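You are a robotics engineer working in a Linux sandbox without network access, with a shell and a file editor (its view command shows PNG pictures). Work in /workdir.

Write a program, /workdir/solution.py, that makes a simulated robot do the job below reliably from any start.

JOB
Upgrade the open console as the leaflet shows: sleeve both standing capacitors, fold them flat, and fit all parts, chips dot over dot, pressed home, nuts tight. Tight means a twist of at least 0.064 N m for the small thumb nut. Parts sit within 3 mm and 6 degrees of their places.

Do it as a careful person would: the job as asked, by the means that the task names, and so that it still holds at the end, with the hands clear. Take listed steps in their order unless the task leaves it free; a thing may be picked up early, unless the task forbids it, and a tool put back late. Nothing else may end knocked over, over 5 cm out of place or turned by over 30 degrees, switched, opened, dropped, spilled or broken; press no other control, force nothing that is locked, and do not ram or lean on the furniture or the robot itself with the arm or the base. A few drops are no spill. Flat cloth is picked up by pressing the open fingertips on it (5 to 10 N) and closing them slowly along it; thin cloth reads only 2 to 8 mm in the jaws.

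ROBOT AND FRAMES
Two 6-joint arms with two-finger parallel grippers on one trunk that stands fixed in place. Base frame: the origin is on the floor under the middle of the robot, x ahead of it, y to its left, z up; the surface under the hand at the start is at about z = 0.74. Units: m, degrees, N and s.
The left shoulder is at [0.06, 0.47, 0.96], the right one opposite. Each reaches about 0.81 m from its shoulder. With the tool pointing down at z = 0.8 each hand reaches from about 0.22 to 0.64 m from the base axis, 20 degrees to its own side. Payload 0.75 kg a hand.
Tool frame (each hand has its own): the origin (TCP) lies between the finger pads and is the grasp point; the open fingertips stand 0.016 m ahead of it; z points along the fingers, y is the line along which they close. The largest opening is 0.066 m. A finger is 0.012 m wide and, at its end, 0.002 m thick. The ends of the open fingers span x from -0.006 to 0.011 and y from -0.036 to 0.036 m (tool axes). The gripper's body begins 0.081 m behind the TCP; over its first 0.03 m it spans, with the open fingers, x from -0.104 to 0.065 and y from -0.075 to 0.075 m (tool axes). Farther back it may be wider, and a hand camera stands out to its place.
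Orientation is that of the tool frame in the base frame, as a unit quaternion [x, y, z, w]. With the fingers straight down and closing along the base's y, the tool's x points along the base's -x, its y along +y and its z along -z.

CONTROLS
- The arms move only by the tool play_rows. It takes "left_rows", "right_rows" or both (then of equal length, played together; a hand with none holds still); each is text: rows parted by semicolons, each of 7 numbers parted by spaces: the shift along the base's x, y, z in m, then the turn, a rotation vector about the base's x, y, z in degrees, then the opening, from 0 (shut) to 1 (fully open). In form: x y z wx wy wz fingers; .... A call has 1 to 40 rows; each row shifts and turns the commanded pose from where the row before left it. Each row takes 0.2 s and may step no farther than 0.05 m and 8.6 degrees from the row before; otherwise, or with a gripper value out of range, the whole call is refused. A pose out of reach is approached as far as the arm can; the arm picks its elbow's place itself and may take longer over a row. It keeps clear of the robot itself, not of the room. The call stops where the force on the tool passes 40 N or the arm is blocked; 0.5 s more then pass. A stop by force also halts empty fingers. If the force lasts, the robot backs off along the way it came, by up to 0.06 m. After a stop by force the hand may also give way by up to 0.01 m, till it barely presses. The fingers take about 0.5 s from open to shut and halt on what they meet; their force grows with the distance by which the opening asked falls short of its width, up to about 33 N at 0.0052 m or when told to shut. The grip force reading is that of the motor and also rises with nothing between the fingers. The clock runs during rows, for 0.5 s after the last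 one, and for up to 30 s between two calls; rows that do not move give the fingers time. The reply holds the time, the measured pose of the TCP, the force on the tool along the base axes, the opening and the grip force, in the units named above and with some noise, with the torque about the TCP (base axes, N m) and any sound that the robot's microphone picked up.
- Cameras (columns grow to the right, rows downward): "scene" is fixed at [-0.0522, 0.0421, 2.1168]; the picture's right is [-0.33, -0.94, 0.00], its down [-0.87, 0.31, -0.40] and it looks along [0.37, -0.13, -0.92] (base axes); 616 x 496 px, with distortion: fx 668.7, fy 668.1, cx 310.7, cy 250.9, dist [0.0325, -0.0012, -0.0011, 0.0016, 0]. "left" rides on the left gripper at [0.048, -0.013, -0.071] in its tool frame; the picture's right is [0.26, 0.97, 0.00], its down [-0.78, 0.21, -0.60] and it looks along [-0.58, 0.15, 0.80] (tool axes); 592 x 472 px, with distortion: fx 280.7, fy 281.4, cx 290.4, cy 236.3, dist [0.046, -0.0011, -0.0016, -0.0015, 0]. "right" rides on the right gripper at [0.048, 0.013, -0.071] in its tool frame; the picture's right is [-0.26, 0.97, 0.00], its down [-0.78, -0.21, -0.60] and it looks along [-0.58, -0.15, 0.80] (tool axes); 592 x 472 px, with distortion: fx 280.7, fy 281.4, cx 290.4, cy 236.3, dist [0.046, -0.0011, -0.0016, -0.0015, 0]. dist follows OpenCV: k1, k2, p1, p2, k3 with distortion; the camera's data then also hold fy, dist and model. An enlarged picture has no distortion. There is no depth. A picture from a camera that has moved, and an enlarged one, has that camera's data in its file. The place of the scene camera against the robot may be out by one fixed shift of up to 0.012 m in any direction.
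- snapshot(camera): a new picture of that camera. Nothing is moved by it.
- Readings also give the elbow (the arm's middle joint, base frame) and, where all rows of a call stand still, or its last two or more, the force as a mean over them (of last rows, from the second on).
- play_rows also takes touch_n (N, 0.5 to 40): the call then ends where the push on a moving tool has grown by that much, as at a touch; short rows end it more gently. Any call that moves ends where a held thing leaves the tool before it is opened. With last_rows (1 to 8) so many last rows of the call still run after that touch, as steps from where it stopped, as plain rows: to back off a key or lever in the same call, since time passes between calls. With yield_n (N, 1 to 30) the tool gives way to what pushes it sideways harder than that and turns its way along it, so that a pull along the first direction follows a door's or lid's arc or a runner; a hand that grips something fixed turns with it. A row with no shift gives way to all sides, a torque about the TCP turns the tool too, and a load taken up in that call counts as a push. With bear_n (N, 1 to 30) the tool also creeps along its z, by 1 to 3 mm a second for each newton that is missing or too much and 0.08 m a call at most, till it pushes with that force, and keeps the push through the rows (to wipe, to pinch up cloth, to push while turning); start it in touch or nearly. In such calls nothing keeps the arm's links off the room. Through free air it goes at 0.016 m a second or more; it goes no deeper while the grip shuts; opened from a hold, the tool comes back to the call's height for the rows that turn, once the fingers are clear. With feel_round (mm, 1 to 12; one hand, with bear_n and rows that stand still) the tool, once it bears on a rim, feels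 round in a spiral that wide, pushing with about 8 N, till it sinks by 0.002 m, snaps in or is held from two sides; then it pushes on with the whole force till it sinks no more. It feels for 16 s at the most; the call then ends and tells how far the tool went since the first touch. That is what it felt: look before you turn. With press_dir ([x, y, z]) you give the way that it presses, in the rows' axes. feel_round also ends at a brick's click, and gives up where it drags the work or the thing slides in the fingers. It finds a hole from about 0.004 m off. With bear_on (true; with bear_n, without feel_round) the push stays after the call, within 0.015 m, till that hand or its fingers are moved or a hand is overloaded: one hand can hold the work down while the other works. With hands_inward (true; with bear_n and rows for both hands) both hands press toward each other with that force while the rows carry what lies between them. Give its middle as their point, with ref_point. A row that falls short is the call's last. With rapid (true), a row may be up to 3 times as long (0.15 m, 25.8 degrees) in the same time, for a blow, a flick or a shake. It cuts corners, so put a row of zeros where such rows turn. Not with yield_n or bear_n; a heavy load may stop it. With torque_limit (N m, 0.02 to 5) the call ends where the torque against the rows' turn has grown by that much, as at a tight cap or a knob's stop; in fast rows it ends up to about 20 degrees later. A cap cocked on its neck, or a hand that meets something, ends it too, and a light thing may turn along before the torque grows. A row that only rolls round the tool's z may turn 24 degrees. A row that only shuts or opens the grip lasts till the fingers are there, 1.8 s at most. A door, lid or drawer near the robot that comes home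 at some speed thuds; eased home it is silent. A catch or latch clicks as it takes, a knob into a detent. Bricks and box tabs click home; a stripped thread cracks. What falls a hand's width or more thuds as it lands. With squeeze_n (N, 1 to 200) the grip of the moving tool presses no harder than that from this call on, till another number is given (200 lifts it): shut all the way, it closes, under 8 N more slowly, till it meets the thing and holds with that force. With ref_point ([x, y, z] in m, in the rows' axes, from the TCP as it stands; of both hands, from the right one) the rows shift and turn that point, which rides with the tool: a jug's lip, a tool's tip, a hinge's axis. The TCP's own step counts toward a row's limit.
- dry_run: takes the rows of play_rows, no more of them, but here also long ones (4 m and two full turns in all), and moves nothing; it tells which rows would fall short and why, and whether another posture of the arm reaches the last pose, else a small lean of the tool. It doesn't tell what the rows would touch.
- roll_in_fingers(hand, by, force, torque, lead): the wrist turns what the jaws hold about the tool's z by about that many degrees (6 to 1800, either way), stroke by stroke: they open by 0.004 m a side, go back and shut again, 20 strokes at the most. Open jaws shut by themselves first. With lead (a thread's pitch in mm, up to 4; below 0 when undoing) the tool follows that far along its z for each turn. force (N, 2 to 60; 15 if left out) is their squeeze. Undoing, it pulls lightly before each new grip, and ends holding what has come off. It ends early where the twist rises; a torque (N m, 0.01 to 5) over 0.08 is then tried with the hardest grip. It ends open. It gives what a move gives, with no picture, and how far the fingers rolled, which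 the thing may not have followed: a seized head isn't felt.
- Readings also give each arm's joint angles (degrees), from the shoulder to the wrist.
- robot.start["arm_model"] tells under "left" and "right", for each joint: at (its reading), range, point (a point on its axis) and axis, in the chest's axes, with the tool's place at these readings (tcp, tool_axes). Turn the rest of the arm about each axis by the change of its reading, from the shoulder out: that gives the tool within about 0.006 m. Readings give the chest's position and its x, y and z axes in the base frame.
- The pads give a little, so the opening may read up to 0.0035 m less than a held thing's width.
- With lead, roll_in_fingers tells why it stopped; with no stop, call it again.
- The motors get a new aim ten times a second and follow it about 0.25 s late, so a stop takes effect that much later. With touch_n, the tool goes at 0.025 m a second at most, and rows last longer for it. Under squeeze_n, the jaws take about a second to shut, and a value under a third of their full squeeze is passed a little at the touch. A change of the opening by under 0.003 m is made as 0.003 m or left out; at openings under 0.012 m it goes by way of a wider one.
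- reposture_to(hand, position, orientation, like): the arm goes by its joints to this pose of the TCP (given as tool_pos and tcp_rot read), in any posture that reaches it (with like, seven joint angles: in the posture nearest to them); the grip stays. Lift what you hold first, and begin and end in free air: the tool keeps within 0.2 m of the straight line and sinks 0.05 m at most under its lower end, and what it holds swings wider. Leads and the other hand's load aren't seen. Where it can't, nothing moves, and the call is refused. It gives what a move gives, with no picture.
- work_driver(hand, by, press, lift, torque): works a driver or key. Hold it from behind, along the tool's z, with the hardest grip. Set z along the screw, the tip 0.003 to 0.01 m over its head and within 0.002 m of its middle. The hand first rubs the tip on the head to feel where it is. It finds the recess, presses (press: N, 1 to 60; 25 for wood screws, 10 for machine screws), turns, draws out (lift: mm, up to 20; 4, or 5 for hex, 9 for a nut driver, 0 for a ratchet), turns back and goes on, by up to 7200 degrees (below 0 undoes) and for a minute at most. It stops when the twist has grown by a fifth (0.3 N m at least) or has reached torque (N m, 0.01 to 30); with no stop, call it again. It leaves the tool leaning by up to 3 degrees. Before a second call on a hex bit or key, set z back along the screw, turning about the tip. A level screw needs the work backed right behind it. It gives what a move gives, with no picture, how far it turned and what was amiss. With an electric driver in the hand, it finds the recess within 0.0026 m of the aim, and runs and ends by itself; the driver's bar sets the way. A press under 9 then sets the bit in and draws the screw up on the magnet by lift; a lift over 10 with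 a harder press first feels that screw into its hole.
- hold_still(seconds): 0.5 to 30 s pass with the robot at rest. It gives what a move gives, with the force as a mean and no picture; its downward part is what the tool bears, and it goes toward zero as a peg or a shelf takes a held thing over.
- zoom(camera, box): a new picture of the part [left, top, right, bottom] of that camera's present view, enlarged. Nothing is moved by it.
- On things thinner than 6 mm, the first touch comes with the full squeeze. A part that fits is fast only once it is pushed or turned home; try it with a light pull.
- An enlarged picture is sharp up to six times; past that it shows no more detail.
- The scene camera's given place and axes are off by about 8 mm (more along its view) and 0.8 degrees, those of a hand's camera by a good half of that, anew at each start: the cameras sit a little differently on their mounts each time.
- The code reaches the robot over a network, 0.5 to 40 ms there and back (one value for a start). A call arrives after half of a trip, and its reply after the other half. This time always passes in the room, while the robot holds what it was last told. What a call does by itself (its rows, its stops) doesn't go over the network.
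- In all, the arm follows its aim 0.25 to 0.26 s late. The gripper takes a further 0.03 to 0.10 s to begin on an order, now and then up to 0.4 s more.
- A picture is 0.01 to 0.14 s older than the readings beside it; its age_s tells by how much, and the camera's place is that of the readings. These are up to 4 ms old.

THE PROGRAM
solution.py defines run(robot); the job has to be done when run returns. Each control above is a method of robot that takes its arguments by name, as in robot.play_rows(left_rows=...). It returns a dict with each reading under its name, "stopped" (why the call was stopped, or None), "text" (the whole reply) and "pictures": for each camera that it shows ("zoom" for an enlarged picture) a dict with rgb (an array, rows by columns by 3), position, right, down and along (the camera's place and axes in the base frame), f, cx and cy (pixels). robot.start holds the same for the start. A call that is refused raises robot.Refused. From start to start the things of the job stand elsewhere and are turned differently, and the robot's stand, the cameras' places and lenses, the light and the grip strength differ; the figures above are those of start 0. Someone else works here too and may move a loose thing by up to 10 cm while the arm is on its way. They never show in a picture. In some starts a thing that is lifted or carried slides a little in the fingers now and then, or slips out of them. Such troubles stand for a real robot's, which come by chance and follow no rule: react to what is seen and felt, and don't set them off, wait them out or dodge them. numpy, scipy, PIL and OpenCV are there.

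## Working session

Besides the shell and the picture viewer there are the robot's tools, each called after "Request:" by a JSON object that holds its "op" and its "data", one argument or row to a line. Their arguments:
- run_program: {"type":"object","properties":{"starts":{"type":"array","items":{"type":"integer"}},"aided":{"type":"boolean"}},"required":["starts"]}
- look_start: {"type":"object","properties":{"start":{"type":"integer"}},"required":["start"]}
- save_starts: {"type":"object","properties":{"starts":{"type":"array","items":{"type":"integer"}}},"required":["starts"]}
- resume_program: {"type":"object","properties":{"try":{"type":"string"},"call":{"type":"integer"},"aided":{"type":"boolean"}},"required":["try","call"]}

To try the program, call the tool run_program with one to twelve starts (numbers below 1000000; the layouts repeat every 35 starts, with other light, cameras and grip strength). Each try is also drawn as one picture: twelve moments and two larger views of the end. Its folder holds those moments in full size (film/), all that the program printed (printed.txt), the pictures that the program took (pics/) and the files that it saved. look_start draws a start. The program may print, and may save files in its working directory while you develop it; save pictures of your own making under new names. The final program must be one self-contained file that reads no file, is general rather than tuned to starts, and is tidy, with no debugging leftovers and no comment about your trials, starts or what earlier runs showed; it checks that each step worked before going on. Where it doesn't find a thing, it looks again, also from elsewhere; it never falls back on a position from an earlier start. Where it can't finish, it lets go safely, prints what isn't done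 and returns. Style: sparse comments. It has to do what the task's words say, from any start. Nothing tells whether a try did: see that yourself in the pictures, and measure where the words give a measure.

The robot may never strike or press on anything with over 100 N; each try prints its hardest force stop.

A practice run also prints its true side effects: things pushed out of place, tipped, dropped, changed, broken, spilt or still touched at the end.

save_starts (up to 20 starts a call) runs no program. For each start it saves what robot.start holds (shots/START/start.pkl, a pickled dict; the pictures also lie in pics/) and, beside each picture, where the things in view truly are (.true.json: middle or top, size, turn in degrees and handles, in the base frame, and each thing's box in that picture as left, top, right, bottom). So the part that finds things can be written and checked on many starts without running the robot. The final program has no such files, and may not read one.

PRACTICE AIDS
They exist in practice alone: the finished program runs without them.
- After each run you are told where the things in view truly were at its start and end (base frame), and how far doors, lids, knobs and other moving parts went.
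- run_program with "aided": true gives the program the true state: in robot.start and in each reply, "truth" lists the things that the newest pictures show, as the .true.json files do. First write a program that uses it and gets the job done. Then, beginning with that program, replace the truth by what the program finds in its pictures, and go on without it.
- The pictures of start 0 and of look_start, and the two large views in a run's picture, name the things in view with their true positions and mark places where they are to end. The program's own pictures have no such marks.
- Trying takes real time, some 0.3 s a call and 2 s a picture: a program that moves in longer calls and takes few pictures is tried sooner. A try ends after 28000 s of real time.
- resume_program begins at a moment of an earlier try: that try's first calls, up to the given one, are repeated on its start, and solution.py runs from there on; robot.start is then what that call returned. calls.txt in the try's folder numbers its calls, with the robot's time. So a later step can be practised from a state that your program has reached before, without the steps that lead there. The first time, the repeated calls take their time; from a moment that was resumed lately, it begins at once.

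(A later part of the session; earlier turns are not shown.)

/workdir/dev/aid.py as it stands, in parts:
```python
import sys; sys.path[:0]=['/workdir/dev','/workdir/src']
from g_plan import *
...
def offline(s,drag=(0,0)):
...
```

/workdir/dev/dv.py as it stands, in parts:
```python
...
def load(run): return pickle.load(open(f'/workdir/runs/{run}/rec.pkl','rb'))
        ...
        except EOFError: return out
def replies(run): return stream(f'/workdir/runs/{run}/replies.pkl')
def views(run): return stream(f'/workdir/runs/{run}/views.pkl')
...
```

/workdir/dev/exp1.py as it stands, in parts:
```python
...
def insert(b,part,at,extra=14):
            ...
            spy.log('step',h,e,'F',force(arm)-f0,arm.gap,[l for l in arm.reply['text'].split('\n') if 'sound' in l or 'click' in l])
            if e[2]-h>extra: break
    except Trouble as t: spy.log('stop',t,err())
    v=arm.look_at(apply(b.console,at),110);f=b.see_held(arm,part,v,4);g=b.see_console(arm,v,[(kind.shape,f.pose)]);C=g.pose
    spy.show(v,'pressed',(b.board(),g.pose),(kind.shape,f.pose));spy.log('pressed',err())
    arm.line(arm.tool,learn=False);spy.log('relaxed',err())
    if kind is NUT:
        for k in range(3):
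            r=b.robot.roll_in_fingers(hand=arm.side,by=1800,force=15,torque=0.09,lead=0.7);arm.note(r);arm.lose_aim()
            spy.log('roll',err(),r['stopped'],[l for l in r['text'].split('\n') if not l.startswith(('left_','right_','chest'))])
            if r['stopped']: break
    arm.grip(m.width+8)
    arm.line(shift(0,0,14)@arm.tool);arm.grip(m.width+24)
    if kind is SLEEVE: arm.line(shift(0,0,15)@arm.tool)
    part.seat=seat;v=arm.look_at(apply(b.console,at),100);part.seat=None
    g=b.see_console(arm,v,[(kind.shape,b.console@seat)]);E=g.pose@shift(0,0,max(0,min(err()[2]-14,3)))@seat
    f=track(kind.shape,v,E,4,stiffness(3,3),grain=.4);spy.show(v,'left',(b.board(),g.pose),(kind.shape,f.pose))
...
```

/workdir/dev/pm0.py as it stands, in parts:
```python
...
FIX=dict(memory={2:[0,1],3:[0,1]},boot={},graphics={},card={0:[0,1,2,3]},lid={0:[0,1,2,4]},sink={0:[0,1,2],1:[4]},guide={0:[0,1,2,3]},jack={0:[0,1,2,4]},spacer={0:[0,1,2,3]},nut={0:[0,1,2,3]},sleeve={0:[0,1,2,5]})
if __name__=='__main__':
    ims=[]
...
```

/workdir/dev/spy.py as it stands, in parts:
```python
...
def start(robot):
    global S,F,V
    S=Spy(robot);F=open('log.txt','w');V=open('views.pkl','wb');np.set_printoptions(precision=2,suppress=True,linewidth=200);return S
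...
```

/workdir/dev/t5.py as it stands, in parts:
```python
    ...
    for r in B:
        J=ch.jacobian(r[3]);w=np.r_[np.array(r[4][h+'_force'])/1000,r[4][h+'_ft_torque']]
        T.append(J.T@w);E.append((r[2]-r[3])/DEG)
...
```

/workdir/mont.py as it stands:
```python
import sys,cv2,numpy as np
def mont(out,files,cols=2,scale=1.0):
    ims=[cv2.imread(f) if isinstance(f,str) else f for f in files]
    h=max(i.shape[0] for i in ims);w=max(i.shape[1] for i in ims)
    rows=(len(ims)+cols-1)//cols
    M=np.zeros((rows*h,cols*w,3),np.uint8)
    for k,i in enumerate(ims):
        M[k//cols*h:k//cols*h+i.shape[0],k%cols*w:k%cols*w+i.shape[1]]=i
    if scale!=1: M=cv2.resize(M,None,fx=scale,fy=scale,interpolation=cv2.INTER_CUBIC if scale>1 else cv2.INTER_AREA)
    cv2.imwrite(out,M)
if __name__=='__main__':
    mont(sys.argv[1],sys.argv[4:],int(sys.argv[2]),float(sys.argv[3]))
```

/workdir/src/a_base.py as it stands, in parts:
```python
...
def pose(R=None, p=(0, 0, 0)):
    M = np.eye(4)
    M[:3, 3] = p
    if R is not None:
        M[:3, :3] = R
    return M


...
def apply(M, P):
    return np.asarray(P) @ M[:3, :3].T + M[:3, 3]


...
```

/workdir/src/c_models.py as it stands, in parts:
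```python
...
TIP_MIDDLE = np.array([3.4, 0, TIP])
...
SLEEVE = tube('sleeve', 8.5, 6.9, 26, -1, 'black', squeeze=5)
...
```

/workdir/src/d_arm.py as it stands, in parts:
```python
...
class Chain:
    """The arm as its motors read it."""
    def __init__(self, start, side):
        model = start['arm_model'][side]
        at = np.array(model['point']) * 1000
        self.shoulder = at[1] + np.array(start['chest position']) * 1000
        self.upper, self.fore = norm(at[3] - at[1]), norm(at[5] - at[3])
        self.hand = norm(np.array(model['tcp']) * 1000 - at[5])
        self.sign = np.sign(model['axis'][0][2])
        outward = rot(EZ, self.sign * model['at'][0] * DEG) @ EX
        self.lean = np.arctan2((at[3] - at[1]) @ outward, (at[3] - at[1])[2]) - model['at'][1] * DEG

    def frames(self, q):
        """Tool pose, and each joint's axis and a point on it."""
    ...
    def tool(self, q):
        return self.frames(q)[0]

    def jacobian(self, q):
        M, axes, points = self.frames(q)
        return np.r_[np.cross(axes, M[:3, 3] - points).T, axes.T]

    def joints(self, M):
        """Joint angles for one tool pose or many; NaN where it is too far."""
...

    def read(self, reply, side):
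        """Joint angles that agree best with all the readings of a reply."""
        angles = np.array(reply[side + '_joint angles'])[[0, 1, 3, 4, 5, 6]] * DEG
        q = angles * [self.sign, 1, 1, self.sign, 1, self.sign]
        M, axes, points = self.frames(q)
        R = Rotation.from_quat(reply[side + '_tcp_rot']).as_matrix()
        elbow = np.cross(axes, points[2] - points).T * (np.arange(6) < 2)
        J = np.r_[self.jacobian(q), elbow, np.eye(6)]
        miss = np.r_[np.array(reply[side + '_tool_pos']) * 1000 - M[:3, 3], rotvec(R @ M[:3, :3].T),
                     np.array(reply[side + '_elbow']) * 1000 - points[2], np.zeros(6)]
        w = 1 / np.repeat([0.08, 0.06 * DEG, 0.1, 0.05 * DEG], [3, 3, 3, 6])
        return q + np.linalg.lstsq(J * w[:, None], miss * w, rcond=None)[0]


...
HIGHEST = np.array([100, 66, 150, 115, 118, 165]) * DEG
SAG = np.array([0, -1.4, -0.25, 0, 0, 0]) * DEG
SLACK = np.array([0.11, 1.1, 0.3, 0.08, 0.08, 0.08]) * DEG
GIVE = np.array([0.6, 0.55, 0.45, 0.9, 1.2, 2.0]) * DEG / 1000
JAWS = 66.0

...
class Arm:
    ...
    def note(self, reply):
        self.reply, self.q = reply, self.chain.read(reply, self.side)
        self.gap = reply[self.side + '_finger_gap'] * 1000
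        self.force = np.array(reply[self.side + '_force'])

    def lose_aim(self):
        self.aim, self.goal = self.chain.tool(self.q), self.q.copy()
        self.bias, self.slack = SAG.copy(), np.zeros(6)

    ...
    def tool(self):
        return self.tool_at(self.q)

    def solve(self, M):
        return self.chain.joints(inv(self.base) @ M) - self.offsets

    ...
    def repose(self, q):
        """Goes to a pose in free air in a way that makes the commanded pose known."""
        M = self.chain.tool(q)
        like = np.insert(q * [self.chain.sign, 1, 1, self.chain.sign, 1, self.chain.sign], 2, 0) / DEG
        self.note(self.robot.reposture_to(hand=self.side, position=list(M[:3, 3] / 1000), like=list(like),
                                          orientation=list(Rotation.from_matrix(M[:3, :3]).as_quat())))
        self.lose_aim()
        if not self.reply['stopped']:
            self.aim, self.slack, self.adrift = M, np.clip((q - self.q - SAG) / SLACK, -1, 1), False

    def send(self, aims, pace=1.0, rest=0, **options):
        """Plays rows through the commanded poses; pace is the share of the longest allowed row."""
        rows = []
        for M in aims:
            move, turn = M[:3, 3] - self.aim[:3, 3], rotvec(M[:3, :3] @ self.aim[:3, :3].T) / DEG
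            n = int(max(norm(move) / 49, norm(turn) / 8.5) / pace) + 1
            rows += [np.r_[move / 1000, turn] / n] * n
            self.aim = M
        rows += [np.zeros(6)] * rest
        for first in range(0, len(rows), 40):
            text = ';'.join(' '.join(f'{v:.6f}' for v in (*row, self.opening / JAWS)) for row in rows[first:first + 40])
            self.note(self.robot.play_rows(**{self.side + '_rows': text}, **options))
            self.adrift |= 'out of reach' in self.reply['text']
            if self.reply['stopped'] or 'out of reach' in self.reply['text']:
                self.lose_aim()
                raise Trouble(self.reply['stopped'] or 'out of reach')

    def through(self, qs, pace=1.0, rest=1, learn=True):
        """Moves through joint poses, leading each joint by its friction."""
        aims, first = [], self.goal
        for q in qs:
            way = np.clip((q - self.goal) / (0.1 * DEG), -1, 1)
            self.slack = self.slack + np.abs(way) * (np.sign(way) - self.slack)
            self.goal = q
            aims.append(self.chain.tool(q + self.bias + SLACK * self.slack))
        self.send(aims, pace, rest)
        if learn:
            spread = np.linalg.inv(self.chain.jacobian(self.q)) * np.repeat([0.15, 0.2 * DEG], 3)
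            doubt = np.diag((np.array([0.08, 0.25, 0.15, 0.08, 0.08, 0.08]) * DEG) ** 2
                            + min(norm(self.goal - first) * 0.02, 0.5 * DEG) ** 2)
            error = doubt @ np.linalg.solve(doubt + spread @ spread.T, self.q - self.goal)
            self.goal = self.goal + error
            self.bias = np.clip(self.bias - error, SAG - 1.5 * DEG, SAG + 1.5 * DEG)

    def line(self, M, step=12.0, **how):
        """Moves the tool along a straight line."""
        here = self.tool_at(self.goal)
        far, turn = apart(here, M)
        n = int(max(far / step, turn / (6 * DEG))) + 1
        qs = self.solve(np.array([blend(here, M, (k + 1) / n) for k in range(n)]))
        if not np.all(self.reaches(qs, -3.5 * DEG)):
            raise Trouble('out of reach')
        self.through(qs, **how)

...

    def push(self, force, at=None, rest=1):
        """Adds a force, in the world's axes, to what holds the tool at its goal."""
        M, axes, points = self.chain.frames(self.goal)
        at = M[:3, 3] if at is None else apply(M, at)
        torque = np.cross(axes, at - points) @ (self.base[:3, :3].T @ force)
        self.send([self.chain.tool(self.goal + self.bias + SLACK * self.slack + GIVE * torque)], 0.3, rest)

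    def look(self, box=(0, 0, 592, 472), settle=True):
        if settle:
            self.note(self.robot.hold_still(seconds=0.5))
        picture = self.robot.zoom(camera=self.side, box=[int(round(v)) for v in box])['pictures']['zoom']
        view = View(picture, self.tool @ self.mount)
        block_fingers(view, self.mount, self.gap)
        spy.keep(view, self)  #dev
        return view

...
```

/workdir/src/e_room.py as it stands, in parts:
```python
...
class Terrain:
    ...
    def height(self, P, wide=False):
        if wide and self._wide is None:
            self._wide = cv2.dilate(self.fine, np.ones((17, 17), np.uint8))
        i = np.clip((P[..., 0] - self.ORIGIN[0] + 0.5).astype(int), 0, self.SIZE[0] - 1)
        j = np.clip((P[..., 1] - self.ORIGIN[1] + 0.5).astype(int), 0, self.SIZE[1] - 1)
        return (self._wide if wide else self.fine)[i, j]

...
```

View /workdir/start0/pics/000_scene.png

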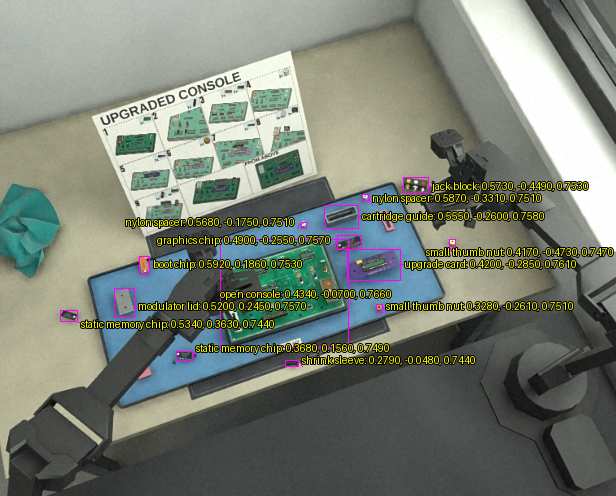

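```bash
cd /workdir; cat > dev/fr0.py <<'E'
import sys; sys.path[:0]=['/workdir/dev','/workdir/src']
from d_arm import *
import pickle,glob
def replies(run):
    f=open(run+'/replies.pkl','rb');out=[]
    while True:
        try: out.append(pickle.load(f))
        except EOFError: return out
def series(run):
    R=replies(run);st=R[0][3];ch={s:Chain(st,s) for s in('left','right')};aim={s:None for s in ch};out={s:[] for s in ch}
    for n,name,kw,r in R[1:]:
        if name=='zoom': continue
        for s in ch:
            path=[]
            if name=='reposture_to' and kw['hand']==s:
                aim[s]=pose(Rotation.from_quat(kw['orientation']).as_matrix(),np.array(kw['position'])*1000);path=[aim[s]]
            elif name=='play_rows' and s+'_rows' in kw:
                if aim[s] is not None:
                    for row in kw[s+'_rows'].split(';'):
                        v=np.array(row.split(),float);aim[s]=pose(rot(v[3:6]*DEG)@aim[s][:3,:3],aim[s][:3,3]+v[:3]*1000);path.append(aim[s])
            elif name=='roll_in_fingers' and kw['hand']==s: aim[s]=None
            if r.get('stopped') or 'out of reach' in r['text']: aim[s]=None
            if aim[s] is not None:
                out[s].append(dict(n=n,name=name,path=ch[s].joints(np.array(path)) if path else np.zeros((0,6)),cmd=ch[s].joints(aim[s]),q=ch[s].read(r,s),F=np.array(r[s+'_force']),Tq=np.array(r[s+'_ft_torque']),gap=r[s+'_finger_gap']*1000,t=r['t']))
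    return ch,out
if __name__=='__main__':
    np.set_printoptions(precision=2,suppress=True,linewidth=200)
    ch,o=series(sys.argv[1]);a,b=int(sys.argv[3]),int(sys.argv[4]);prev=None
    for d in o[sys.argv[2]]:
        if a<=d['n']<=b and prev is not None:
            J=ch[sys.argv[2]].jacobian(d['q']);tq=J.T@np.r_[d['F']/1000,d['Tq']]
            print(d['n'],d['name'][:4],'dc',(d['cmd']-prev['cmd'])/DEG,'dq',(d['q']-prev['q'])/DEG,'e',(d['cmd']-d['q'])/DEG,'tq',tq)
        prev=d
    K=set()
    for n,name,kw,r in replies(sys.argv[1]): K|=set(r)
    print(K)
E
OMP_NUM_THREADS=1 python3 dev/fr0.py runs/008_start111 right 70 96 | sed -E 's/ +/ /g'
```

```text
71 hold dc [0. 0. 0. 0. 0. 0.] dq [ 0.07 0.04 -0.1 -0.14 0.02 0.05] e [-0.09 -0.32 -0.77 0.22 -0.36 0.17] tq [ 0.3 1.55 3.88 -0.09 2.9 0. ]
73 play dc [-0.47 0.04 1.26 0.69 -1.48 -0.54] dq [-0.31 0. 0.67 0.5 -1.7 -0.23] e [-0.26 -0.27 -0.18 0.41 -0.14 -0.14] tq [ 0.36 -1.33 -1.32 0.1 -0.58 -0.08]
74 hold dc [0. 0. 0. 0. 0. 0.] dq [-0. 0.01 0.07 0.03 -0.02 -0.01] e [-0.26 -0.28 -0.24 0.38 -0.12 -0.13] tq [ 0.1 -2.23 -1.57 0.12 -0.39 -0.03]
76 play dc [ 0.2 0.36 0.39 -0.14 -0.38 -0. ] dq [-0.02 0.03 0.86 0.06 -0.9 0.03] e [-0.03 0.06 -0.71 0.18 0.39 -0.16] tq [-0.05 -2.33 -2.33 0.09 -0.9 -0.02]
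77 hold dc [0. 0. 0. 0. 0. 0.] dq [ 0.02 -0. 0.08 -0.02 -0.04 0. ] e [-0.05 0.06 -0.79 0.2 0.43 -0.16] tq [-0.3 -2.46 -2.25 0.02 -0.78 -0.03]
79 play dc [ 0.11 0.2 0.05 -0.07 -0.18 -0.02] dq [ 0.06 0.17 0.08 -0.02 -0.12 -0.11] e [ 0.01 0.09 -0.82 0.14 0.37 -0.07] tq [-0.58 -0.76 0.55 -0.15 0.8 0.03]
80 play dc [0. 0. 0. 0. 0. 0.] dq [0. 0.02 0.01 0. 0. 0. ] e [ 0. 0.07 -0.83 0.13 0.37 -0.07] tq [-0.03 -0.12 0.8 0.03 0.73 0.04]
81 play dc [-0.02 0.16 -0.45 0.01 -0.19 -0.04] dq [ 0.01 0.37 -0.27 0.07 0.18 -0.01] e [-0.03 -0.14 -1. 0.07 -0. -0.1 ] tq [-0.02 0.69 3.06 -0.2 2.53 -0.01]
82 play dc [-0. 0.09 0.18 0.01 -0.12 -0.02] dq [ 0.01 0.01 0.01 -0.01 -0.42 -0.1 ] e [-0.04 -0.07 -0.83 0.1 0.3 -0.01] tq [ 0.32 -0.57 0.29 0.1 0.59 0.02]
83 play dc [-0. 0.09 0.12 0.01 -0.12 -0.02] dq [ 0. 0. 0.11 0.01 -0.27 -0.01] e [-0.04 0.02 -0.82 0.11 0.45 -0.02] tq [ 0.08 -1.71 -1.08 0.14 -0.12 0.04]
84 play dc [-0. 0.09 0.09 0.01 -0.12 -0.02] dq [-0.01 0.14 0.02 -0.04 0.18 0. ] e [-0.03 -0.04 -0.75 0.16 0.14 -0.04] tq [ 0.67 1.62 4.08 -0.07 2.73 -0.04]
85 play dc [-0. 0.09 0.07 0.01 -0.12 -0.02] dq [ 0.01 0.48 -0.36 0.02 0.08 0.03] e [-0.04 -0.44 -0.32 0.15 -0.05 -0.08] tq [ 0.2 0.55 3.28 -0.14 2.54 -0.02]
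86 play dc [-0. 0.09 0.06 0.01 -0.12 -0.02] dq [ 0. 0.01 0.05 -0. -0.09 -0. ] e [-0.04 -0.36 -0.32 0.16 -0.09 -0.1 ] tq [ 0.08 -1.32 -0.87 0.07 -0.09 -0.04]
87 play dc [-0. 0.18 0.09 0.02 -0.24 -0.03] dq [ 0. 0.06 0.06 0. -0.15 -0.01] e [-0.04 -0.24 -0.28 0.19 -0.17 -0.12] tq [-0.18 -1.83 -1.25 0.04 -0.19 -0. ]
88 play dc [-0. 0.18 0.07 0.02 -0.24 -0.03] dq [-0.01 0.15 0.05 -0.04 -0.18 -0.01] e [-0.04 -0.21 -0.26 0.25 -0.23 -0.15] tq [-0.54 -1.44 -0.03 -0.15 0.69 -0. ]
89 play dc [-0. 0.18 0.06 0.02 -0.24 -0.03] dq [ 0.04 0.14 -0.03 -0.08 -0.07 0.02] e [-0.08 -0.17 -0.17 0.35 -0.4 -0.2 ] tq [ 0.08 -2.19 -1.59 0.19 -0.3 0. ]
90 play dc [-0. 0.18 0.06 0.02 -0.23 -0.03] dq [-0.02 0.25 0.02 0.11 -0.31 -0.04] e [-0.06 -0.25 -0.13 0.26 -0.32 -0.18] tq [ 0.15 -1.47 -0.25 0.08 0.53 -0.03]
91 play dc [-0. 0.18 0.05 0.02 -0.23 -0.03] dq [ 0.01 0.31 0.01 -0.04 -0.19 -0. ] e [-0.07 -0.38 -0.08 0.32 -0.37 -0.21] tq [ 0.32 0.12 2.34 -0.02 2.08 0.01]
92 play dc [-0. 0.18 0.05 0.02 -0.23 -0.03] dq [ 0.01 0.02 0.08 0.03 -0.41 -0.02] e [-0.08 -0.22 -0.12 0.31 -0.19 -0.23] tq [-0.29 -2.49 -2.21 0.05 -0.76 -0. ]
93 play dc [-0. 0.19 0.04 0.02 -0.23 -0.03] dq [-0.01 0.18 0.11 -0.03 -0.25 -0.07] e [-0.08 -0.21 -0.18 0.36 -0.16 -0.19] tq [-0.08 -1.23 -0.8 -0.06 -0.11 -0.01]
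94 play dc [-0. 0.19 0.04 0.02 -0.23 -0.03] dq [ 0.02 0.11 0.06 0.02 -0.23 -0.01] e [-0.09 -0.14 -0.2 0.36 -0.16 -0.2 ] tq [-0.43 -4.68 -2.99 0.02 -0.48 -0.01]
95 play dc [-0. 0.19 0.04 0.02 -0.23 -0.03] dq [ 0.01 0. -0. 0.01 -0.05 -0.09] e [-0.1 0.05 -0.16 0.37 -0.34 -0.14] tq [-0.37 -4.96 -2.82 -0.01 -0.18 -0.04]
96 play dc [-0. 0.19 0.03 0.02 -0.22 -0.03] dq [-0. 0. 0.02 0.02 -0.11 0.03] e [-0.1 0.23 -0.14 0.37 -0.45 -0.2 ] tq [ 0.38 -5.16 -2.19 0.17 0.46 -0.06]
{'stopped', '1.56 times; it has an f, cx and cy of its own', 't', '1.51 times; it has an f, cx and cy of its own', 'left_ft_torque', 'left_mean force', 'fingers rolled', 'left_joint angles', 'left_elbow', 'right_gripper_force', 'pictures', '4.64 times; it has an f, cx and cy of its own', '4.47 times; it has an f, cx and cy of its own', '1.29 times; it has an f, cx and cy of its own', 'left_tcp_rot', 'right_force', "right joints allow a turn about the tool's z of", 'right_joint angles', '1.82 times; it has an f, cx and cy of its own', 'right_tcp_rot', '2.10 times; it has an f, cx and cy of its own', '1.50 times; it has an f, cx and cy of its own', '1.60 times; it has an f, cx and cy of its own', '1.45 times; it has an f, cx and cy of its own', '1.55 times; it has an f, cx and cy of its own', 'text', '6.06 times; it has an f, cx and cy of its own', '4.65 times; it has an f, cx and cy of its own', '1.86 times; it has an f, cx and cy of its own', '1.57 times; it has an f, cx and cy of its own', 'right_mean force', 'left_gripper_force', 'left_force', '5.82 times; it has an f, cx and cy of its own', 'right_tool_pos', 'left_tool_pos', '5.99 times; it has an f, cx and cy of its own', '1.85 times; it has an f, cx and cy of its own', '1.64 times; it has an f, cx and cy of its own', 'right_finger_gap', 'truth', 'chest axes',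 'right_elbow', '4.51 times; it has an f, cx and cy of its own', '1.32 times; it has an f, cx and cy of its own', '2.08 times; it has an f, cx and cy of its own', 'chest position', '1.04 times; it has an f, cx and cy of its own', "left joints allow a turn about the tool's z of", 'arm_model', '1.48 times; it has an f, cx and cy of its own', '1.61 times; it has an f, cx and cy of its own', 'left_finger_gap', '1.54 times; it has an f, cx and cy of its own', 'right_ft_torque', '1.59 times; it has an f, cx and cy of its own', '1.52 times; it has an f, cx and cy of its own', '1.49 times; it has an f, cx and cy of its own', 'strokes'}
```

```bash
cd /workdir; cat > dev/fr1.py <<'E'
from fr0 import *
np.set_printoptions(precision=2,suppress=True,linewidth=200)
rows=[]
for run in sorted(glob.glob('runs/008_*')+glob.glob('runs/007_*')):
    try: ch,o=series(run)
    except Exception as e: print(run,e);continue
    for s in o:
        prev=None
        for d in o[s]:
            if prev is not None and len(d['path']):
                P=np.r_[[prev['cmd']],d['path']];dq=d['q']-prev['q']
                last=np.zeros(6)
                for j in range(6):   # monotone run length at the end of the command
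                    x=P[:,j];up=x[-1]-x.min() if x[-1]>=x.max()-1e-4 else 0
                    k=len(x)-1;sg=0
                    D=np.diff(x);nz=np.flatnonzero(np.abs(D)>2e-4)
                    if len(nz):
                        sg=np.sign(D[nz[-1]]);i=nz[-1]
                        while i>=0 and D[i]*sg>-2e-4: i-=1
                        last[j]=x[-1]-x[i+1]
                M,ax,pt=ch[s].frames(d['q']);h=np.array([np.cos(d['q'][0]),np.sin(d['q'][0]),0])
                rows.append(dict(run=run,s=s,e=(d['cmd']-d['q'])/DEG,last=last/DEG,dq=dq/DEG,q=d['q']/DEG,re=(pt[2]-pt[1])@h,rw=(pt[3]-pt[2])@h,rh=(M[:3,3]-pt[3])@h,zt=M[2,3],g3=np.cross(M[:3,2],-EZ)@ax[3],g4=np.cross(M[:3,2],-EZ)@ax[4],n=d['n'],name=d['name']))
            prev=d
pickle.dump(rows,open('tmp/fr.pkl','wb'))
for j,need,F in((0,.6,lambda r:[1]),(1,3.2,lambda r:[1,r['re']/300,r['rw']/300,r['rh']/300]),(2,2,lambda r:[1,r['rw']/300,r['rh']/300]),(3,.8,lambda r:[1,r['g3']]),(4,1,lambda r:[1,r['g4']]),(5,.8,lambda r:[1])):
    for sg in(1,-1):
        R=[r for r in rows if r['last'][j]*sg>need and r['zt']>815]
        A=np.array([F(r) for r in R]);y=np.array([r['e'][j] for r in R]);x=np.linalg.lstsq(A,y,rcond=None)[0];res=y-A@x
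        per={}
        for r,v in zip(R,res): per.setdefault((r['run'],r['s']),[]).append(v)
        m=np.array([np.mean(v) for v in per.values() if len(v)>4]);w=np.concatenate([np.array(v)-np.mean(v) for v in per.values() if len(v)>4])
        print(j,sg,len(R),x,'sd',res.std().round(2),'between',m.std().round(2),'within',w.std().round(2))
E
OMP_NUM_THREADS=1 python3 -c "import sys;sys.path.insert(0,'dev');exec(open('dev/fr1.py').read())"
```

```text
0 1 109 [0.08] sd 0.14 between 0.05 within 0.13
0 -1 130 [-0.09] sd 0.14 between 0.05 within 0.11
1 1 201 [ 0.42 -0.55 -0.34 -0.32] sd 0.31 between 0.16 within 0.27
1 -1 41 [-0.51 -1.48 -1.03 -0.4 ] sd 0.18 between 0.03 within 0.16
2 1 99 [ 0.07 -0.22  0.13] sd 0.31 between 0.15 within 0.27
2 -1 135 [-1.46  0.79  1.21] sd 0.62 between 0.35 within 0.53
3 1 119 [ 0.05 -0.2 ] sd 0.26 between 0.13 within 0.26
3 -1 108 [-0.07 -0.33] sd 0.28 between 0.08 within 0.21
4 1 40 [ 0.19 -0.42] sd 0.36 between 0.08 within 0.26
4 -1 210 [-0.16 -0.28] sd 0.33 between 0.14 within 0.3
5 1 120 [0.16] sd 0.37 between 0.17 within 0.33
5 -1 121 [-0.08] sd 0.33 between 0.06 within 0.3
```

```bash
cd /workdir; cat > dev/fr2.py <<'E'
from fr0 import *
np.set_printoptions(precision=3,suppress=True,linewidth=200)
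rows=pickle.load(open('tmp/fr.pkl','rb'))
st=pickle.load(open('shots/0/start.pkl','rb'));CH={s:Chain(st,s) for s in('left','right')}
need=np.array([.5,3.2,1.8,.8,1,.8])
R=[r for r in rows if r['zt']>815 and np.all(np.abs(r['last'][[0,1,2,4]])>need[[0,1,2,4]])]
print(len(R))
def design(r):
    s=np.sign(r['last'])*(np.abs(r['last'])>need);re,rw,rh=r['re']/300,r['rw']/300,r['rh']/300
    A=np.zeros((6,21))
    A[0,0]=s[0];A[1,1:9]=[1,re,rw,rh,s[1],s[1]*re,s[1]*rw,s[1]*rh];A[2,9:15]=[1,rw,rh,s[2],s[2]*rw,s[2]*rh];A[3,15:17]=[r['g3'],s[3]];A[4,17:19]=[r['g4'],s[4]];A[5,19]=s[5];A[4,20]=1
    return A
Js=[CH[r['s']].jacobian(r['q']*DEG)*DEG for r in R];As=[design(r) for r in R]
w=np.ones(len(R))
for it in range(6):
    H=np.eye(21)*1;b=np.zeros(21);Ws=[]
    for r,J,A,k in zip(R,Js,As,w):
        Ji=np.linalg.inv(J);C=Ji@np.diag(np.r_[[.3]*3,[.22*DEG]*3]**2)@Ji.T+np.eye(6)*.06**2;W=np.linalg.inv(C);Ws.append(W);H+=k*A.T@W@A;b+=k*A.T@W@r['e']
    x=np.linalg.solve(H,b);res=np.array([r['e']-A@x for r,A in zip(R,As)]);chi=np.array([e@W@e for e,W in zip(res,Ws)]);w=1/(1+chi/12)
print('j0',x[0],'j1',x[1:9],'j2',x[9:15],'j3',x[15:17],'j4',x[17:19],x[20],'j5',x[19]);print('chi',np.percentile(chi,[25,50,75,90]))
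E=[]
for r,J,e in zip(R,Js,res):
    d=J@e;H_=rot(EZ,-r['q'][0]*DEG);E.append(np.r_[H_@d[:3],H_@d[3:]/DEG])
E=np.array(E);print('mad sd',1.48*np.median(np.abs(E),0),'sd',E.std(0))
per={}
for r,e in zip(R,E): per.setdefault((r['run'][-6:],r['s']),[]).append(e)
for k,v in per.items():
    if len(v)>5: print(k,len(v),np.median(v,0),np.std(v,0))
E
OMP_NUM_THREADS=1 python3 -c "import sys;sys.path.insert(0,'dev');exec(open('dev/fr2.py').read())"
```

```text
216
j0 0.10503506568696666 j1 [-0.374 -1.044 -0.27  -0.275  0.597  0.533  0.101  0.065] j2 [-0.335 -0.093  0.391  0.534 -0.269 -0.317] j3 [-0.326  0.055] j4 [-0.229  0.099] -0.03491256404114287 j5 0.09203275109727985
chi [ 5.55  10.55  18.538 30.493]
mad sd [1.064 1.017 1.373 0.117 0.214 0.182] sd [1.083 1.011 1.4   0.119 0.245 0.173]
('start1', 'right') 16 [-0.248  0.1   -0.058  0.006  0.013  0.04 ] [1.078 0.787 1.256 0.119 0.214 0.222]
('start5', 'right') 20 [-0.204 -0.539 -0.308 -0.025  0.081  0.008] [0.699 0.459 1.365 0.107 0.236 0.147]
('start6', 'right') 12 [ 0.068  0.491 -0.044  0.017 -0.005  0.039] [1.098 1.161 2.029 0.118 0.335 0.122]
('start7', 'right') 26 [ 0.543  0.333  0.349 -0.049 -0.092 -0.002] [0.773 0.652 0.82  0.134 0.22  0.163]
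('start9', 'right') 12 [-0.502  0.202  0.232 -0.023  0.055 -0.159] [0.885 0.523 0.87  0.082 0.227 0.119]
('art105', 'left') 8 [-0.228 -0.516 -0.681 -0.035  0.067  0.128] [1.398 1.084 1.427 0.123 0.209 0.163]
('art105', 'right') 10 [ 0.187 -0.064 -0.03   0.029  0.058 -0.033] [1.172 1.109 1.564 0.101 0.229 0.199]
('art111', 'left') 6 [-0.162 -0.716 -0.41  -0.038  0.008 -0.033] [0.882 1.779 0.772 0.134 0.122 0.117]
('art111', 'right') 10 [ 0.509 -0.981 -0.039  0.016 -0.059 -0.072] [0.967 0.907 1.281 0.077 0.306 0.129]
('art146', 'left') 8 [ 0.869  0.227 -0.188 -0.033  0.104 -0.035] [0.953 1.236 1.465 0.117 0.231 0.202]
('art146', 'right') 7 [-0.468 -0.292 -0.975 -0.056  0.217 -0.1  ] [0.988 0.514 1.117 0.101 0.176 0.137]
('art175', 'left') 8 [ 0.988  0.254 -0.253  0.017 -0.035  0.048] [1.051 0.709 1.658 0.078 0.29  0.139]
('art175', 'right') 9 [-0.412 -0.273  0.012 -0.029  0.118 -0.013] [0.923 0.751 1.099 0.091 0.176 0.16 ]
('art181', 'right') 11 [ 0.    -0.328 -0.096 -0.003 -0.055 -0.005] [0.723 1.109 0.735 0.116 0.248 0.16 ]
('tart35', 'left') 8 [-1.156 -0.459  0.881 -0.015 -0.095 -0.055] [1.215 0.582 1.31  0.123 0.239 0.126]
('tart35', 'right') 9 [-0.295  0.349  1.151 -0.018 -0.017 -0.088] [1.015 1.213 1.835 0.14  0.162 0.198]
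('tart79', 'left') 7 [-0.244  0.373 -0.491  0.024 -0.072  0.138] [0.954 0.813 1.593 0.082 0.189 0.245]
('tart79', 'right') 8 [ 0.37  -0.904 -0.175 -0.046  0.033 -0.122] [0.709 0.98  0.964 0.211 0.234 0.108]
('tart83', 'left') 9 [-0.447  0.027  1.025 -0.041 -0.168 -0.036] [1.651 1.193 1.702 0.094 0.151 0.095]
('tart83', 'right') 8 [ 0.204 -0.914  0.119  0.068  0.076 -0.068] [1.106 1.265 1.125 0.101 0.208 0.15 ]
```

```bash
cd /workdir; cat > dev/fr3.py <<'E'
from fr0 import *
import re
np.set_printoptions(precision=3,suppress=True,linewidth=200)
A=[];B=[];A2=[];B2=[]
for run in sorted(glob.glob('runs/008_*')):
    ch,o=series(run);L=[(int(m[1]),m[2]) for m in re.finditer(r'\[(\d+) \d+s\] (push|step|drag) ',open(run+'/log.txt').read())]
    ns=[n for n,_ in L];groups=np.split(ns,np.flatnonzero(np.diff(ns)>1)+1)
    for g in groups:
        for s in o:
            D=[d for d in o[s] if d['n'] in g and len(d['path'])]
            if len(D)<6: continue
            e=np.array([d['cmd']-d['q'] for d in D])/DEG;F=np.array([d['F'] for d in D]);T=np.array([d['Tq'] for d in D])
            J=ch[s].jacobian(D[-1]['q']);Jv=J[:3]/1000
            h=len(D)//2
            de=e[-3:].mean(0)-e[:h].mean(0);dF=F[-3:].mean(0)-F[:h].mean(0);dT=T[-3:].mean(0)-T[:h].mean(0)
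            print(run[-3:],s,'de',de.round(2),'JtF',(Jv.T@dF).round(2),'JtT',(J[3:].T@dT).round(2))
            A.append(-Jv*de);B.append(Jv@Jv.T@dF)
print(np.linalg.lstsq(np.concatenate(A)[:,:5],np.concatenate(B),rcond=None)[:2])
E
OMP_NUM_THREADS=1 python3 -c "import sys;sys.path.insert(0,'dev');exec(open('dev/fr3.py').read())" | sed -E 's/ +/ /g'
```

```text
105 right de [ 0.05 0.19 0.46 -0.22 -0.53 0.15] JtF [ 0.01 -3.22 -1.8 -0.13 -0.11 -0. ] JtT [-0.04 0.09 0.09 0.09 0.09 0.03]
105 right de [ 0.01 0.13 0.48 -0.08 -0.63 -0.06] JtF [-0.39 -2.66 -0.4 -0.04 0.75 -0. ] JtT [ 0.07 -0.05 -0.05 0.02 -0.03 -0.07]
105 right de [ 0.08 0.97 0.5 -0.24 -1.03 -0.18] JtF [-0.23 -5.47 -1.36 0.03 1.14 -0. ] JtT [ 0.05 0.15 0.15 -0.03 0.16 -0.04]
105 right de [ 0.03 0.56 -0.09 -0.08 -0.15 0. ] JtF [ 0.07 -5.35 -3.99 0.05 -1.06 -0. ] JtT [-0.03 0.2 0.2 -0.01 0.2 0.03]
111 right de [-0.06 0.23 0.41 0.22 -0.36 -0.11] JtF [-0.27 -4.73 -3.87 0.22 -1.36 0. ] JtT [ 0.05 0.21 0.21 -0.13 0.21 -0.03]
111 right de [ 0.05 0.43 0.14 0.04 -0.27 0.12] JtF [-0.02 -2.12 -0.87 0.11 0.21 0. ] JtT [ 0.02 0.07 0.07 -0.06 0.06 -0.01]
111 right de [-0. 1.38 0.01 -0.05 -0.76 0.12] JtF [ 0.29 -6.21 -1.96 0.17 1.01 0. ] JtT [ 0.04 0.31 0.31 -0.06 0.31 -0.03]
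111 right de [-0.07 0.43 0.69 0.11 -1. -0.01] JtF [ 0.1 2.51 6.02 -0. 4.67 -0. ] JtT [ 0.02 -0.15 -0.15 0.07 -0.15 -0.02]
175 right de [-0.02 1.39 0.29 0.02 -1.17 -0.15] JtF [-0.07 -9.26 -3.43 -0.05 1.07 0. ] JtT [-0.01 0.4 0.4 0. 0.4 0. ]
181 left de [-0.01 1.3 -0.26 0.26 -0.42 0.14] JtF [-1.37 -1.63 3.05 -0.14 4.3 -0. ] JtT [-0.05 -0.12 -0.12 -0.05 -0.08 0.06]
181 right de [ 0.09 1.04 0.02 -0.1 -0.67 0.24] JtF [-0.48 -5.48 -1.07 0.04 1.53 0. ] JtT [ 0.03 0.13 0.13 0.09 0.14 -0. ]
181 right de [-0.07 1.27 0.54 -0.04 -1.34 -0.19] JtF [ 0.22 -6.97 -1.27 0.14 1.89 -0. ] JtT [-0.01 0.47 0.47 -0.05 0.47 0.03]
t35 right de [ 0.12 -2.45 -0.66 0.22 0.35 0.03] JtF [-0.25 6.34 2.03 -0.14 -0.77 -0. ] JtT [-0.04 -0.22 -0.22 0.09 -0.23 0.05]
t35 right de [-0.02 1.85 0.35 0.06 -1.73 0.02] JtF [ -0.14 -11.25 -4.94 -0.1 0.66 0. ] JtT [ 0.02 0.55 0.55 0.17 0.55 -0.03]
t83 left de [-0.09 1.72 0.16 0.15 -1. -0.24] JtF [ 0.52 -9.24 -4.24 -0.21 0.13 0. ] JtT [-0.14 0.59 0.59 -0.01 0.61 0.05]
t83 left de [-0.08 1.37 0.19 0.14 -1.24 -0.03] JtF [ 0.35 -6.31 -0.16 0.15 2.93 -0. ] JtT [-0.01 0.23 0.23 -0.01 0.23 0.02]
(array([ 1.086, 4.731, 1.246, -4.917, -0.812]), array([118.069]))
```

```bash
cd /workdir; OMP_NUM_THREADS=1 python3 dev/fr0.py runs/008_start35 right 113 123 | sed -E 's/ +/ /g; s/dc.*\] e /e /'; OMP_NUM_THREADS=1 python3 - <<'E'
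import sys;sys.path.insert(0,'dev')
from fr0 import *
for n,name,kw,r in replies('runs/008_start111'):
    if name=='roll_in_fingers' or n==240: print(n,name,{k:v for k,v in kw.items() if 'rows' not in k},'\n'.join(l for l in r['text'].split('\n') if not l.startswith(('left_','chest'))))
E
python3 mont.py tmp/m.png 4 0.5 runs/008_start111/dbg/02{17,25,39,46}_*.jpg runs/008_start83/dbg/0{078,096,102,149}_*.jpg
```

```text
{'left_mean force', 'right_tool_pos', 'truth', 'stopped in row 3 (right hand)', 'left_tcp_rot', 'left_ft_torque', 'stopped', 't', 'right_ft_torque', 'right_finger_gap', 'text', 'left_tool_pos', 'left_finger_gap', 'pictures', 'chest position', 'right_force', 'left_force', 'left_elbow', 'stops so far', "left joints allow a turn about the tool's z of", 'right_elbow', '1.04 times; it has an f, cx and cy of its own', 'left_joint angles', 'right_gripper_force', 'chest axes', 'left_gripper_force', 'arm_model', "right joints allow a turn about the tool's z of", '1.29 times; it has an f, cx and cy of its own', 'right_joint angles', 'right_mean force', 'right_tcp_rot'}
240 play_rows {} t: 331.4
right_tool_pos: [0.4707, -0.0858, 0.807]
right_tcp_rot: [0.618, 0.786, -0.012, -0.01]
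right_force: [-9.0, -7.9, -3.6]
right_ft_torque: [0.13, -0.07, 0.01]
right_finger_gap: 0.0137
right_gripper_force: 12.4
right_joint angles: [42.8, 54.4, 0.0, 51.0, 1.0, 76.1, 118.9]
right_elbow: [0.2639, -0.281, 1.086]
right joints allow a turn about the tool's z of: [50.0, -290.0]
241 roll_in_fingers {'hand': 'right', 'by': 1800, 'force': 15, 'torque': 0.09, 'lead': 0.7} t: 371.4
right_tool_pos: [0.4708, -0.0819, 0.7967]
right_tcp_rot: [0.821, 0.571, -0.001, -0.008]
right_force: [3.9, 5.0, 1.8]
right_mean force: [3.93, 4.04, 2.1]
right_ft_torque: [-0.13, 0.22, -0.01]
right_finger_gap: 0.0034
right_gripper_force: 16.8
right_joint angles: [43.0, 54.5, 0.0, 52.8, 1.0, 72.7, 153.0]
right_elbow: [0.2639, -0.2799, 1.086]
fingers rolled: 30.0
strokes: 2
stopped: the grip shut on nothing
285 roll_in_fingers {'hand': 'right', 'by': 1800, 'force': 15, 'torque': 0.09, 'lead': 0.7} t: 424.1
right_tool_pos: [0.4715, -0.1778, 0.8013]
right_tcp_rot: [0.616, 0.787, 0.012, -0.032]
right_force: [1.2, 0.8, -1.9]
right_mean force: [1.32, 0.73, -0.94]
right_ft_torque: [0.04, -0.14, 0.04]
right_finger_gap: 0.0
right_gripper_force: 6.1
right_joint angles: [33.8, 41.1, 0.0, 78.1, 4.5, 60.7, 107.6]
right_elbow: [0.2611, -0.3351, 1.1471]
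fingers rolled: 0.0
strokes: 0
stopped: the jaws are shut, and hold nothing
```

View /workdir/tmp/m.png

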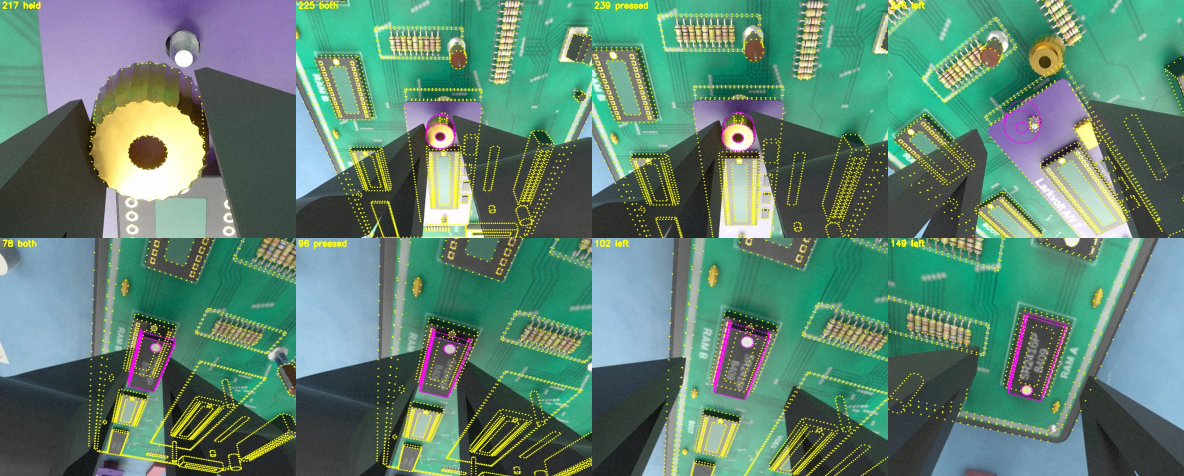

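```bash
cd /workdir
python3 - <<'E'
import re
s=open('src/d_arm.py').read()
s=s.replace('''SAG = np.array([0, -1.4, -0.25, 0, 0, 0]) * DEG
SLACK = np.array([0.11, 1.1, 0.3, 0.08, 0.08, 0.08]) * DEG
GIVE = np.array([0.6, 0.55, 0.45, 0.9, 1.2, 2.0]) * DEG / 1000
''','''FRICTION = np.array([0.1, 0.47, 0.27, 0.06, 0.1, 0.09]) * DEG
GIVE = np.array([0.4, 0.21, 0.18, 0.9, 0.9, 2.0]) * DEG / 1000
''')
s=s.replace('''    def read(self, reply, side):''','''    def lead(self, q, slack):
        """The command that holds the joints at q, each at a share (-1 to 1) of its friction."""
        M, axes, points = self.frames(q)
        upper, fore, hand = np.diff([*points[1:4], M[:3, 3]], axis=0) @ [np.cos(q[0]), np.sin(q[0]), 0] / 300
        wrist = 0.28 * axes[3:5] @ np.cross(EZ, M[:3, 2])
        sag = np.array([0, -upper - 0.68 * fore - 0.36 * hand, -0.4 * fore - 0.1 * hand, *wrist, 0]) * DEG
        return q + sag + slack * (FRICTION + np.abs(sag) * [0, 0.46, 0.1, 0, 0, 0])

    def read(self, reply, side):''')
s=s.replace("self.bias, self.slack = SAG.copy(), np.zeros(6)","self.trim, self.slack = np.zeros(6), np.zeros(6)")
s=s.replace("self.aim, self.slack, self.adrift = M, np.clip((q - self.q - SAG) / SLACK, -1, 1), False","self.aim, self.adrift = M, False")
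a=s.index("    def through(self");b=s.index("    def line(self")
s=s[:a]+'''    def through(self, qs, pace=1.0, rest=1, learn=1.0):
        """Moves through joint poses, leading each joint by its friction; learn is the weight on a miss in height."""
        aims, far = [], np.max(np.abs(qs[-1] - self.goal)) > 6 * DEG
        self.trim *= np.clip(1.2 - np.max(np.abs(qs[-1] - self.goal)) / (20 * DEG), 0, 1)
        for q in qs:
            way = np.clip((q - self.goal) / (0.12 * DEG), -1, 1)
            self.slack = self.slack + np.abs(way) * (np.sign(way) - self.slack)
            self.goal = q
            aims.append(self.chain.tool(self.chain.lead(q, self.slack) + self.trim))
        self.send(aims, pace, rest)
        if learn is not None:
            self.correct(0.8 if far else 0.55, learn)

    def correct(self, gain, height=1.0):
        """Trims the command against what the fingertips miss of their goal, mostly with the wrist."""
        J = self.chain.jacobian(self.q)
        J[:3] += np.cross(J[3:].T, TIP * self.chain.tool(self.q)[:3, 2]).T
        miss = np.clip(J @ (self.goal - self.q), -5, 5) * [1, 1, height, 1, 1, 1]
        ready = (np.array([0.12, 0.3, 0.1, 0.5, 0.5, 0.5]) * DEG) ** 2
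        tolerance = np.diag(np.array([0.25, 0.25, 1.2, 0.4 * DEG, 0.4 * DEG, 0.3 * DEG]) ** 2)
        self.trim = np.clip(self.trim + gain * ready * (J.T @ np.linalg.solve(J * ready @ J.T + tolerance, miss)),
                            -2 * DEG, 2 * DEG)

    def relax(self):
        """Takes off any push without moving."""
        self.goal, self.slack, self.trim = self.q.copy(), np.zeros(6), np.zeros(6)
        self.send([self.chain.tool(self.chain.lead(self.goal, 0))], rest=1)

'''+s[b:]
a=s.index("    def push(self");b=s.index("    def look(self")
s=s[:a]+'''    def push(self, forces, rest=2):
        """Pushes with the fingertips at their goal, by each of the forces in turn."""
        M, axes, points = self.chain.frames(self.goal)
        levers = np.cross(axes, apply(M, TIP_MIDDLE) - points) @ self.base[:3, :3].T
        torques = np.reshape(forces, (-1, 3)) @ levers.T
        self.slack = np.where(np.abs(torques[-1]) > 300, np.sign(torques[-1]), self.slack)
        hold = self.chain.lead(self.goal, self.slack) + self.trim
        self.send([self.chain.tool(hold + GIVE * torque) for torque in torques], 0.25, rest)

'''+s[b:]
open('src/d_arm.py','w').write(s)
E
cat > dev/t11.py <<'E'
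from aid import *
for s in range(20):
    b=offline(s);st=b.robot.start
    print(s,b.console[:2,3].round(),round(np.arctan2(b.console[1,0],b.console[0,0])/DEG),'tray',None if b.tray is None else b.tray[:2,3].round(),'cam',(np.array(st['pictures']['scene']['position'])*1000).round(),round(st['pictures']['scene']['f']),len(b.parts),[(p.kind.name.split()[0],p.t['tilt']) for p in b.parts if p.t['tilt'] and p.kind is not SLEEVE])
E
cd dev; OMP_NUM_THREADS=1 python3 t11.py | sed -E "s/ +/ /g; s/'//g"; cat t10.py
```

```text
0 [434. -70.] 89 tray [455. -50.] cam [ -52. 42. 2117.] 669 15 [(boot, 14)]
1 [475. -50.] -90 tray [455. -50.] cam [ 50. 788. 1805.] 669 15 [(memory, 90), (boot, 180), (upgrade, 12)]
2 [525. -50.] -90 tray [505. -50.] cam [ 415. 733. 1413.] 502 15 []
3 [ 525. -100.] -90 tray [ 505. -100.] cam [ 252. 385. 1646.] 511 15 [(memory, 180)]
4 [472. -70.] 95 tray [ 455. -100.] cam [ 102. 836. 1710.] 669 14 [(memory, 180), (boot, 180), (graphics, 16)]
5 [475. -50.] -90 tray [455. -50.] cam [ 175. 225. 1821.] 482 15 [(memory, 180), (boot, 90), (jack, 39)]
6 [ 475. -100.] -90 tray [ 455. -100.] cam [ -48. 556. 1820.] 669 15 [(boot, 4), (graphics, 180)]
7 [475. -50.] -90 tray [455. -50.] cam [ 99. 707. 1113.] 658 15 [(memory, 180), (boot, 90), (jack, 90)]
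8 [425. -50.] -90 tray [405. -50.] cam [ 8. -16. 1740.] 515 15 [(jack, 39)]
9 [475. -50.] -90 tray [455. -50.] cam [-138. 979. 2077.] 669 15 [(memory, 22), (jack, 90)]
10 [525. -50.] -90 tray [505. -50.] cam [ 204. -596. 1575.] 555 15 [(graphics, 18), (jack, 2)]
11 [475. -50.] -90 tray [455. -50.] cam [-122. -210. 2085.] 669 15 [(memory, 17), (boot, 180), (jack, 10)]
12 [475. -50.] -90 tray [455. -50.] cam [ -38. -387. 1625.] 574 15 [(memory, 23), (boot, 180), (graphics, 28), (jack, 2)]
13 [475. -50.] -90 tray [455. -50.] cam [ 176. -602. 1676.] 471 14 [(graphics, 3)]
14 [525. -50.] -90 tray [505. -50.] cam [-376. 847. 2093.] 669 15 []
15 [475. -50.] -90 tray [455. -50.] cam [ 47. -77. 2154.] 669 14 [(memory, 23), (memory, 180), (boot, 180), (upgrade, 3), (jack, 90)]
16 [432. -30.] -88 tray [469. -64.] cam [ 174. 709. 1206.] 584 15 [(memory, 24), (boot, 11), (upgrade, 9)]
17 [475. -50.] -90 tray [455. -50.] cam [ 104. -530. 1646.] 527 13 [(memory, 23), (jack, 39)]
18 [472. -22.] 95 tray [455. -50.] cam [ 201. -42. 1778.] 490 15 [(memory, 23), (boot, 8), (upgrade, 10)]
19 [475. -50.] -90 tray [455. -50.] cam [-124. 1019. 1350.] 669 14 [(memory, 17), (memory, 20), (boot, 17), (upgrade, 12)]
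from aid import *
import time
np.set_printoptions(precision=2,suppress=True,linewidth=200)
verbose=len(sys.argv)==2
if not verbose: spy.log=lambda *a:None
for s in map(int,sys.argv[1:]):
    b=offline(s);out=[];t0=time.time()
    for i,(k,at) in enumerate(STEPS):
        if i==2: b.folded=[True,True]
        P=[p for p in b.parts if p.kind is k and p.seat is None]
        if not P: out.append('?');continue
        p=P[0];o=''
        try:
            for n in range(5):
                m=plan(b,p,b.console@shift(at));o+=m.arm.side[0];p.pose=m.target
                if m.final: break
        except Trouble as e: o+='X'
        p.seat=shift(at);p.pose=b.console@p.seat;out.append(o)
    print(s,b.console[:2,3],round(np.arctan2(b.console[1,0],b.console[0,0])/DEG),' '.join(f'{k.name[:2]}:{o}' for (k,_),o in zip(STEPS,out)),round(time.time()-t0),flush=True)
```

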